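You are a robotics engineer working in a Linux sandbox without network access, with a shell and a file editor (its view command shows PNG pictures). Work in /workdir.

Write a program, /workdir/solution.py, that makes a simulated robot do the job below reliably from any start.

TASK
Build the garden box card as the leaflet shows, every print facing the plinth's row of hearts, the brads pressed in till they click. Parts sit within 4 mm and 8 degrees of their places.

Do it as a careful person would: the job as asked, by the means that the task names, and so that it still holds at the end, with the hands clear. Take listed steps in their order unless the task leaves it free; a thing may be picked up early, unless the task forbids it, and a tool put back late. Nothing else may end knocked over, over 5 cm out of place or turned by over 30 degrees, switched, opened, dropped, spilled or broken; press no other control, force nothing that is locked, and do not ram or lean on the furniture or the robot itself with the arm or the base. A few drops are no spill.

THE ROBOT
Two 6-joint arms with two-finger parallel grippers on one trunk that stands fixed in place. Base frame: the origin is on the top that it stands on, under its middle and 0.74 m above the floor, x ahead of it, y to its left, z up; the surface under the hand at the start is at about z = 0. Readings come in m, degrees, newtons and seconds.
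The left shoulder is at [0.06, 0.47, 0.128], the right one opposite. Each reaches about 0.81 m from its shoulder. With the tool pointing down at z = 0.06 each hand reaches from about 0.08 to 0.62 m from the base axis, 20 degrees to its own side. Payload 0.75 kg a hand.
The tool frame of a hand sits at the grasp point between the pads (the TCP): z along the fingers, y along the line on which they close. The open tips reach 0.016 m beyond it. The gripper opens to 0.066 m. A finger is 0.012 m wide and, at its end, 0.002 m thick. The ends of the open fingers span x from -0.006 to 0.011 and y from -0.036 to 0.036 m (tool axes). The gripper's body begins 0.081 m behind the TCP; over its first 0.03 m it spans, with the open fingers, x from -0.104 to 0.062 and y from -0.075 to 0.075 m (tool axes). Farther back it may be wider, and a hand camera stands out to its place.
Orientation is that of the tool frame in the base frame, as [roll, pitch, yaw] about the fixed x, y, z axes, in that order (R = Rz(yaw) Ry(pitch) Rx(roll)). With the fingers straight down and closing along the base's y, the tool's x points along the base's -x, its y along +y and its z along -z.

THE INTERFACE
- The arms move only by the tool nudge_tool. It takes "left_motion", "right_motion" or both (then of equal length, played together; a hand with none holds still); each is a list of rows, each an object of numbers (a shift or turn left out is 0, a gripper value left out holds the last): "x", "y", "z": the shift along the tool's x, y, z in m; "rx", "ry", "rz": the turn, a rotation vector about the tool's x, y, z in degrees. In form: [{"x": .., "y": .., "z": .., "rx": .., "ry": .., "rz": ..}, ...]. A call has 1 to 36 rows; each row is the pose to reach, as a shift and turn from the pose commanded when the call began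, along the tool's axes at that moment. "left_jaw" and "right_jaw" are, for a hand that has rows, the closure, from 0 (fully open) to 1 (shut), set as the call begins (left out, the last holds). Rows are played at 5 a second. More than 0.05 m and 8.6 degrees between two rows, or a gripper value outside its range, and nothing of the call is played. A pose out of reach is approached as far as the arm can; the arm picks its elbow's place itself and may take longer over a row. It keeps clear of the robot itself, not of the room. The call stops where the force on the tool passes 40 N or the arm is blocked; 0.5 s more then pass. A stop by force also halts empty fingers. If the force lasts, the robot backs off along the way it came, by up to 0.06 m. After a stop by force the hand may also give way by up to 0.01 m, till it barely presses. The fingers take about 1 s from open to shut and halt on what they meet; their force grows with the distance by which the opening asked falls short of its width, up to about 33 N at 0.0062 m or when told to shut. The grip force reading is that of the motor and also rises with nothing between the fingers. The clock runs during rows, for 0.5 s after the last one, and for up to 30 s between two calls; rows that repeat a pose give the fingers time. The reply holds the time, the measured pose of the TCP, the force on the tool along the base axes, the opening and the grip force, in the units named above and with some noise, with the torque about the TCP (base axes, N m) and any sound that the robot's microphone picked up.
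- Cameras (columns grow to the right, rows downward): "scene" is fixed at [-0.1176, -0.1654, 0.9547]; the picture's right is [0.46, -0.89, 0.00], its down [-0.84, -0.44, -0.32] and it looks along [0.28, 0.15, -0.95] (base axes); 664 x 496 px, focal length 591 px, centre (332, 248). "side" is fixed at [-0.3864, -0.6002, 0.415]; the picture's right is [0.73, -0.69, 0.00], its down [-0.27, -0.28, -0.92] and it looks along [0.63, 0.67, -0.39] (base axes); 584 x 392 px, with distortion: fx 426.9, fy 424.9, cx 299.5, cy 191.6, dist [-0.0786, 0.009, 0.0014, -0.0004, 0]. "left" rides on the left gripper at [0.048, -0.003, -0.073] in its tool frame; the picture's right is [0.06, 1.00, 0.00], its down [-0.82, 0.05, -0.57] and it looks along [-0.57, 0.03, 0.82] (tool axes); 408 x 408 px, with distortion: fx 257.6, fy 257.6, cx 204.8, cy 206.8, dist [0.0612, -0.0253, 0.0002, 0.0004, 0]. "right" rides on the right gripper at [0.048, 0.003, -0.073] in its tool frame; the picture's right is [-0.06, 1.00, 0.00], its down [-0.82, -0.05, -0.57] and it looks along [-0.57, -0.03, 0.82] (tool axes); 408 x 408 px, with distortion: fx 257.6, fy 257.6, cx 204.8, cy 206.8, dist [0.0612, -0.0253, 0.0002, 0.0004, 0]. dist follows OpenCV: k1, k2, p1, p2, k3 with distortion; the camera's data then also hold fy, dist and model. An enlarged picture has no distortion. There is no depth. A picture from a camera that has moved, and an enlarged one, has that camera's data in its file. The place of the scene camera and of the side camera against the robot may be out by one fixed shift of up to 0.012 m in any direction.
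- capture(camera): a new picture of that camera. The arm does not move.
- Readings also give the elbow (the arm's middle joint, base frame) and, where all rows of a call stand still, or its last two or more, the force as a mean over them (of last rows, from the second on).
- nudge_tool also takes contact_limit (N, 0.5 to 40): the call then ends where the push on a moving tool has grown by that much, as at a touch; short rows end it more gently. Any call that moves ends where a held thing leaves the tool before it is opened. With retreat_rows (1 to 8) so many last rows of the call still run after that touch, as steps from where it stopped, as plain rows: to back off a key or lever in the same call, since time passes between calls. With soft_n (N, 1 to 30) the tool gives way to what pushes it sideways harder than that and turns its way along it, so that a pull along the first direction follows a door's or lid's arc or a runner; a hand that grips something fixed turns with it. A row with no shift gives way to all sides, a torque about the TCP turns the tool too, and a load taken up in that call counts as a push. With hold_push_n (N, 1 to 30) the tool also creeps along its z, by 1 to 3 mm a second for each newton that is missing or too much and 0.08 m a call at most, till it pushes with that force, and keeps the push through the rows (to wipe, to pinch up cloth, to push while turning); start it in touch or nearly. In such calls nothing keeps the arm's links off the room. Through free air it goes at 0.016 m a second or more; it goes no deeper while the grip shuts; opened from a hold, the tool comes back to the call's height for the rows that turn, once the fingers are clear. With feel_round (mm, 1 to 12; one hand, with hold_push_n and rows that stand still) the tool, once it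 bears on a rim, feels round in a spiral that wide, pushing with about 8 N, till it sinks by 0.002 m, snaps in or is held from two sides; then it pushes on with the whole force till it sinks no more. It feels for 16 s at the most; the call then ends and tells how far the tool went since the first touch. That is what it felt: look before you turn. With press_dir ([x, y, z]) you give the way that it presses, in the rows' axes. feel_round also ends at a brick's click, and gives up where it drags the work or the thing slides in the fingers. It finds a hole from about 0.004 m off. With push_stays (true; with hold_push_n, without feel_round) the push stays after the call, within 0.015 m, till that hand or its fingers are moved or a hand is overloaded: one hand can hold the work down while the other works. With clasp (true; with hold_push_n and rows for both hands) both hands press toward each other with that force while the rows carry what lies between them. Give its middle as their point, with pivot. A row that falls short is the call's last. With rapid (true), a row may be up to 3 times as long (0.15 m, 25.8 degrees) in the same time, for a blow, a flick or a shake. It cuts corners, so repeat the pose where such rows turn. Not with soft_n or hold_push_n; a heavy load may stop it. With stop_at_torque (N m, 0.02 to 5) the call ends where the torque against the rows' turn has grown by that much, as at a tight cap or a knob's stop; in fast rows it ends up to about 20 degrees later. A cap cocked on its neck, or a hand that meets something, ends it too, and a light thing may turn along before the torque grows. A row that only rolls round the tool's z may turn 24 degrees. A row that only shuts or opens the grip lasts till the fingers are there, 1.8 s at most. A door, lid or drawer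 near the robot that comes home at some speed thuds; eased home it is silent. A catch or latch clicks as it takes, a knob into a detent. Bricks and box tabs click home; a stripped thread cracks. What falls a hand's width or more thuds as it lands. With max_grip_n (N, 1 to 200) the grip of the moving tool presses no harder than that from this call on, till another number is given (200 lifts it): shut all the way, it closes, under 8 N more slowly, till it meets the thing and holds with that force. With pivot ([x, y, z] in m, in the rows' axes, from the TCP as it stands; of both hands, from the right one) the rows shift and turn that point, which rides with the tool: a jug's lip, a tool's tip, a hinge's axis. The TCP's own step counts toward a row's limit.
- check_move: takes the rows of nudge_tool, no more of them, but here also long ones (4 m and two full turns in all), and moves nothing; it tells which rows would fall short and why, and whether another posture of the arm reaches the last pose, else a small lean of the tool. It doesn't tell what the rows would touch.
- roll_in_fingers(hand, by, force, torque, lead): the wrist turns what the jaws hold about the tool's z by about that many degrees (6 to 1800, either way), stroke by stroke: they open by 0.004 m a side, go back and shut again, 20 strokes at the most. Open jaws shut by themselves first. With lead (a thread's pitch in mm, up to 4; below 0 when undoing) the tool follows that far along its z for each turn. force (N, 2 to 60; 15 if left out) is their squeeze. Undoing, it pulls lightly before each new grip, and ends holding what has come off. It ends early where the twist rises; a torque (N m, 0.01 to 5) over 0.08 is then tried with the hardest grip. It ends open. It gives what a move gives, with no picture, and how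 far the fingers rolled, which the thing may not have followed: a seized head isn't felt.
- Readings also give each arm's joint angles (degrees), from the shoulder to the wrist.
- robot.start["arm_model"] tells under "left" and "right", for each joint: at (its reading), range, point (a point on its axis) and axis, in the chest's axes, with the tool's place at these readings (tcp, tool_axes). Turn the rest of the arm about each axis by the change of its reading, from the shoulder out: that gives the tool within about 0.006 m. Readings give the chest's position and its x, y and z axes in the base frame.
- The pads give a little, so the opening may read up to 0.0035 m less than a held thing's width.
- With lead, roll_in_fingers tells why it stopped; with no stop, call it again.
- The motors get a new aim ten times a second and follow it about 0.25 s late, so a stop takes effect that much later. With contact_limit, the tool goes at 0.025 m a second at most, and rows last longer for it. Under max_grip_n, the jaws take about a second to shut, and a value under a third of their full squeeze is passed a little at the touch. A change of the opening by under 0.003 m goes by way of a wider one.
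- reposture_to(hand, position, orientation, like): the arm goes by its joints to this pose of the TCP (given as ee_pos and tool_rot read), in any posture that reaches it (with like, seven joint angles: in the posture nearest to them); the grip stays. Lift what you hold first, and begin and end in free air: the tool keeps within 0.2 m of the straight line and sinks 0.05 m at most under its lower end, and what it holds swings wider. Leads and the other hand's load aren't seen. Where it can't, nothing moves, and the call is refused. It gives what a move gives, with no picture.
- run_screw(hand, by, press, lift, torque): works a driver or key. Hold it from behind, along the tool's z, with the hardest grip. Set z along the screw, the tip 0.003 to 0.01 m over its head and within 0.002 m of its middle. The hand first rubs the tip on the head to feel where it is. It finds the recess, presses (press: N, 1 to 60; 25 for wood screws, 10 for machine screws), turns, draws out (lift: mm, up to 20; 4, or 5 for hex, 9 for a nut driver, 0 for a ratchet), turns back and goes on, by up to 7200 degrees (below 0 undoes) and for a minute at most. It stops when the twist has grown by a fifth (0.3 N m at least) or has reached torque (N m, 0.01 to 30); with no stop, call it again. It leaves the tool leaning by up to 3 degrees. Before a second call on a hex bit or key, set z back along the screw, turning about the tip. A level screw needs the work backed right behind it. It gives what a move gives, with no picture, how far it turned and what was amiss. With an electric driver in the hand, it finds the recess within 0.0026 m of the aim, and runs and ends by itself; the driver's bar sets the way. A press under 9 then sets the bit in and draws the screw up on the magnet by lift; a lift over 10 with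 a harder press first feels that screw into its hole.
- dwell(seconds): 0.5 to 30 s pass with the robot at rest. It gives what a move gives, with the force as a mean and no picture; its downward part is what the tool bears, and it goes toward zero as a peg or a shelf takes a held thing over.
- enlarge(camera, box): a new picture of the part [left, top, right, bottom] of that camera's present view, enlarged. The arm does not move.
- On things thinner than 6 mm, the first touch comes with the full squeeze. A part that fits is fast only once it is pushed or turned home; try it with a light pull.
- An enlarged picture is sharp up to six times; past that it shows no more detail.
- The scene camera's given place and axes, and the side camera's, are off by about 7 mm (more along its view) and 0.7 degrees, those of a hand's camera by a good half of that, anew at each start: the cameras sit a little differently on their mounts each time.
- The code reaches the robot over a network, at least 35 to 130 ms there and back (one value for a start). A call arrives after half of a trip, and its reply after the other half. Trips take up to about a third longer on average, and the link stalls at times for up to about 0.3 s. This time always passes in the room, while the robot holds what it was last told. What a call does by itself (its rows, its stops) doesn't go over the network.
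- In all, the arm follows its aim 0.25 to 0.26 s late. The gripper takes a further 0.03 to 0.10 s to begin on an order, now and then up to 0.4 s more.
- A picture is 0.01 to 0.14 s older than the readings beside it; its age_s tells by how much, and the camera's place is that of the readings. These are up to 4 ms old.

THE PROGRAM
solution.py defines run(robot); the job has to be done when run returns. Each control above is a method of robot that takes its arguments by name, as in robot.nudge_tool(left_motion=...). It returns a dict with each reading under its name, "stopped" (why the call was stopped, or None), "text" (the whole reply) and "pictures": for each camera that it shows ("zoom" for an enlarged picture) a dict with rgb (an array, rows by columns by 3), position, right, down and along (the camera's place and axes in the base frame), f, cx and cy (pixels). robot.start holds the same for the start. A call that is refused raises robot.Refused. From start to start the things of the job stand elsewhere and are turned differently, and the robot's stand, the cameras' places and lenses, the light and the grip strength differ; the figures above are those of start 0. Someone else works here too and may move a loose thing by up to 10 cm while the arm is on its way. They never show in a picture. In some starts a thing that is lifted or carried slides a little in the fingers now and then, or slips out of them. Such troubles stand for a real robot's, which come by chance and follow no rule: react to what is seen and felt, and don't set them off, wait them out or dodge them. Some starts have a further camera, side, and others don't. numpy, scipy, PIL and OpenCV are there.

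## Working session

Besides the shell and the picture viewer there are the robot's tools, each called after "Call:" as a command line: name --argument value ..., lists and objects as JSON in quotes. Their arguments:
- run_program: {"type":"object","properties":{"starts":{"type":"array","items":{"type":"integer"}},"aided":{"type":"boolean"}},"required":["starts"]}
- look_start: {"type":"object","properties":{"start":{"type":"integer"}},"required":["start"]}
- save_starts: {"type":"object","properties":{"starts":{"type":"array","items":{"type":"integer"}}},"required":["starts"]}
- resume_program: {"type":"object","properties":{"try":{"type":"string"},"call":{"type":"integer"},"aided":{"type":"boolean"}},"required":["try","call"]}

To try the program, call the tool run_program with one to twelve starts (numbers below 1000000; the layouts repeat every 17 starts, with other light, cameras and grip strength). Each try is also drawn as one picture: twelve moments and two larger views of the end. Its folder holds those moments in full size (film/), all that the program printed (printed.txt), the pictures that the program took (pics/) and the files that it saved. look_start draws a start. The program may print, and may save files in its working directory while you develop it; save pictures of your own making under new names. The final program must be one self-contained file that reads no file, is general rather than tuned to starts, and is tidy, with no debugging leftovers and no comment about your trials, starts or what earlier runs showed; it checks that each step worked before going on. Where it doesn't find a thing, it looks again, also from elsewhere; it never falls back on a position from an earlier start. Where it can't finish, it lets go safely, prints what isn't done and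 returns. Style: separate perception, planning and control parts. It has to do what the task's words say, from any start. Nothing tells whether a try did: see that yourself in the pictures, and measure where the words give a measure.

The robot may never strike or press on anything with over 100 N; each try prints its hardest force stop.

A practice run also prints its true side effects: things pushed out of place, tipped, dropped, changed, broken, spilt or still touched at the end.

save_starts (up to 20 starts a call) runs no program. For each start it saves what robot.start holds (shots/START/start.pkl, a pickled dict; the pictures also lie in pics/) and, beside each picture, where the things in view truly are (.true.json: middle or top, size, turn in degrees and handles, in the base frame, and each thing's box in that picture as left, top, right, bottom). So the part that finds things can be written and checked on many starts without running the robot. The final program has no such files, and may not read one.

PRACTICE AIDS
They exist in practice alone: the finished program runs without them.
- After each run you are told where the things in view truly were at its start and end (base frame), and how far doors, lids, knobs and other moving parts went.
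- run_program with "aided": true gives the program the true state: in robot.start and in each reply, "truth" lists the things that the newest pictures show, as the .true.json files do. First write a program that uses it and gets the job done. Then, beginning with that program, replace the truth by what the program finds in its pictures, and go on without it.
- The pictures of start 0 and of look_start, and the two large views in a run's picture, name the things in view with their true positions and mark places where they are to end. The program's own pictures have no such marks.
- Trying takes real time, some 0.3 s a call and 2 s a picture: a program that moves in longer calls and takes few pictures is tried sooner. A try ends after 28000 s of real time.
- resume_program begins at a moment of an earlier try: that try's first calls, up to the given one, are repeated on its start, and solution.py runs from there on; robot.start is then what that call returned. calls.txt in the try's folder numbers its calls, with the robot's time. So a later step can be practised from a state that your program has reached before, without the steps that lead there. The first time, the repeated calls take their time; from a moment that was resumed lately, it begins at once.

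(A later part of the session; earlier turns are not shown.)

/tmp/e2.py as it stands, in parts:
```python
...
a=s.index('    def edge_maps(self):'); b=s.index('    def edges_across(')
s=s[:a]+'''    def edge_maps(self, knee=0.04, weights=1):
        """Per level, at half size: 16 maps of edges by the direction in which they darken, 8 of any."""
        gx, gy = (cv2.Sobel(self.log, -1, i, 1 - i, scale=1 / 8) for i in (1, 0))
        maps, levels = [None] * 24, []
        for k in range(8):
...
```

View /tmp/all159.png

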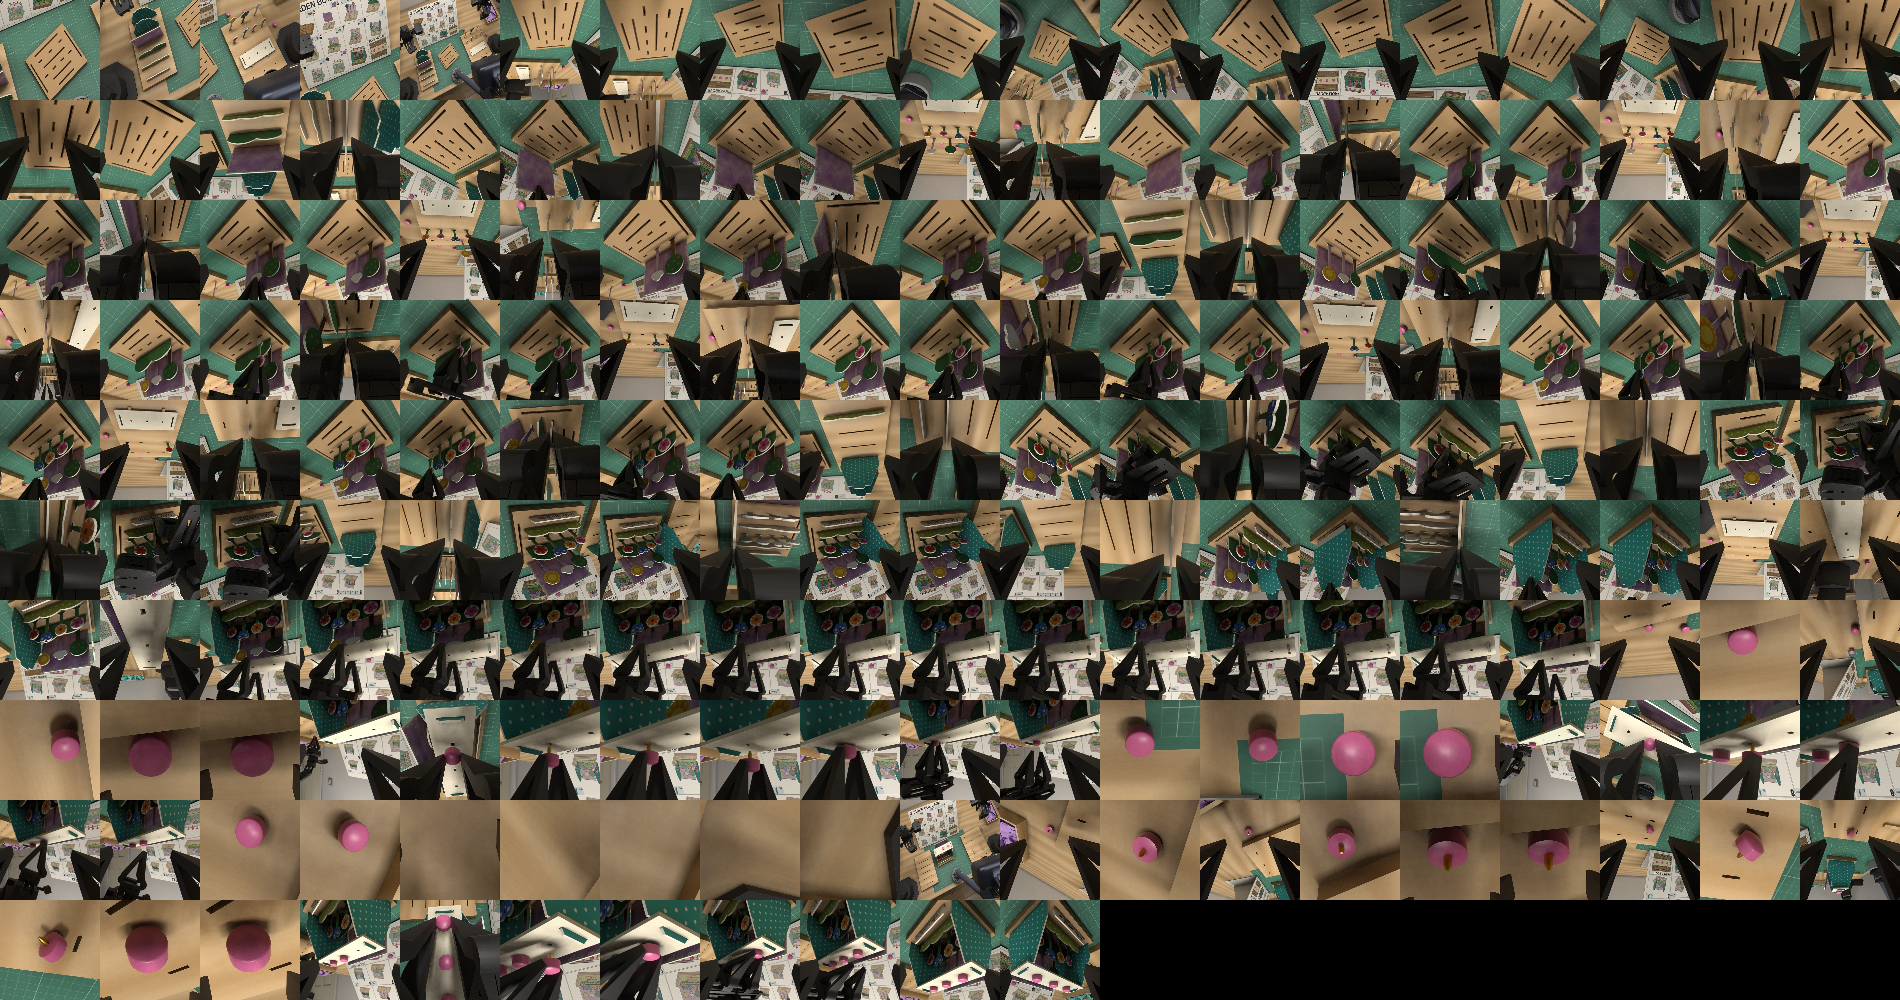

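```bash
cd /workdir; python3 - <<'E'
import glob,numpy as np,cv2
s=162
calls=[l.split() for l in open(f'runs/048_start{s}/calls.txt') if l[0].isdigit()]
enl=[int(l[0]) for l in calls if l[-1]=='enlarge']
P=sorted(glob.glob(f'runs/048_start{s}/pics/*_zoom.png'),key=lambda f:int(f.split('/')[-1].split('_')[0]))
k=enl.index(609);T=[]
for j in range(k-11,k+7):
    i=cv2.resize(cv2.imread(P[j]),(260,260));cv2.putText(i,str(enl[j]),(5,24),0,.8,(0,255,255),2);T.append(i)
cv2.imwrite('/tmp/a.png',np.vstack([np.hstack(T[k:k+6]) for k in (0,6,12)]))
E
```

```text
(no output)
```

View /tmp/a.png

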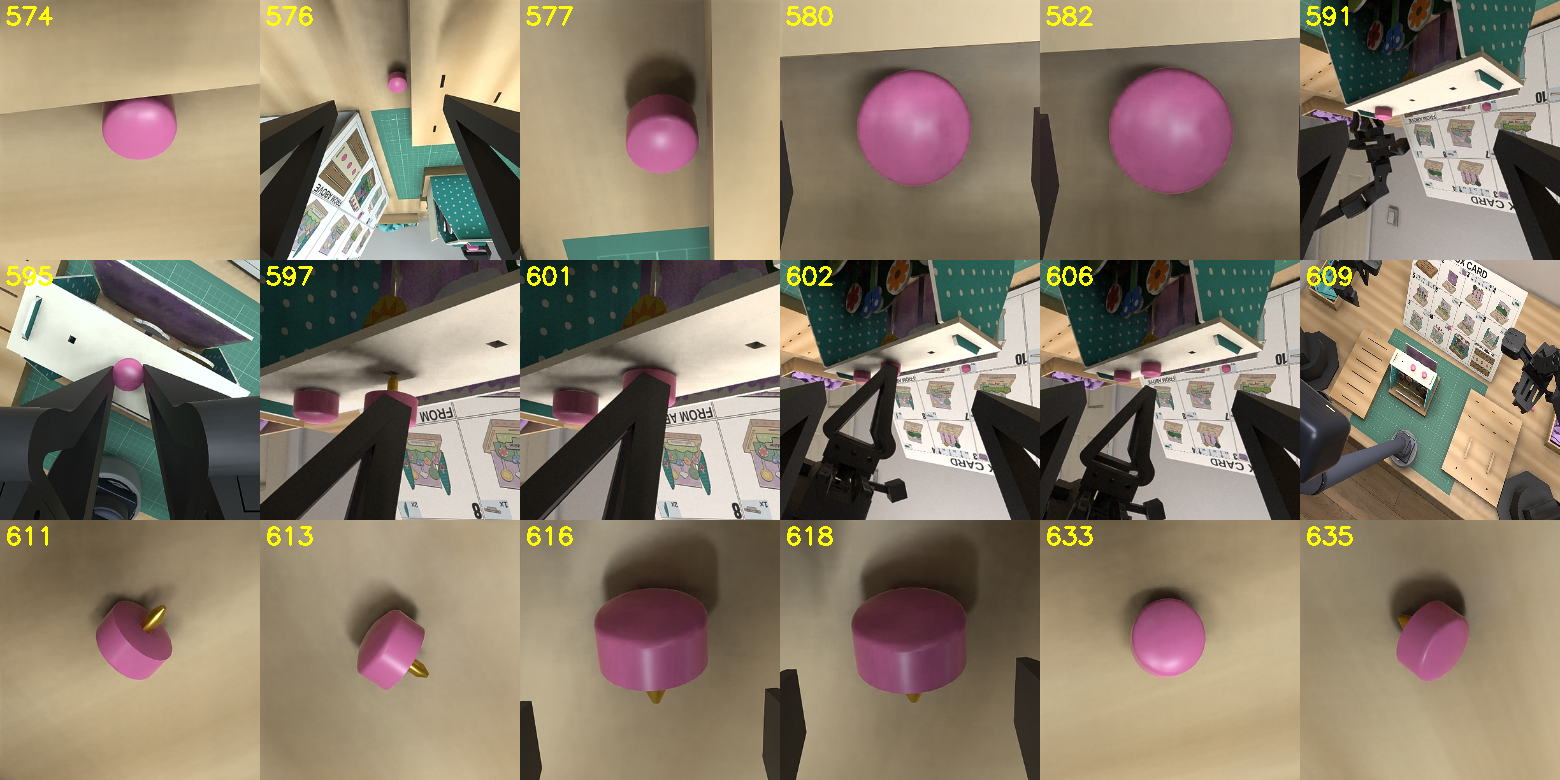

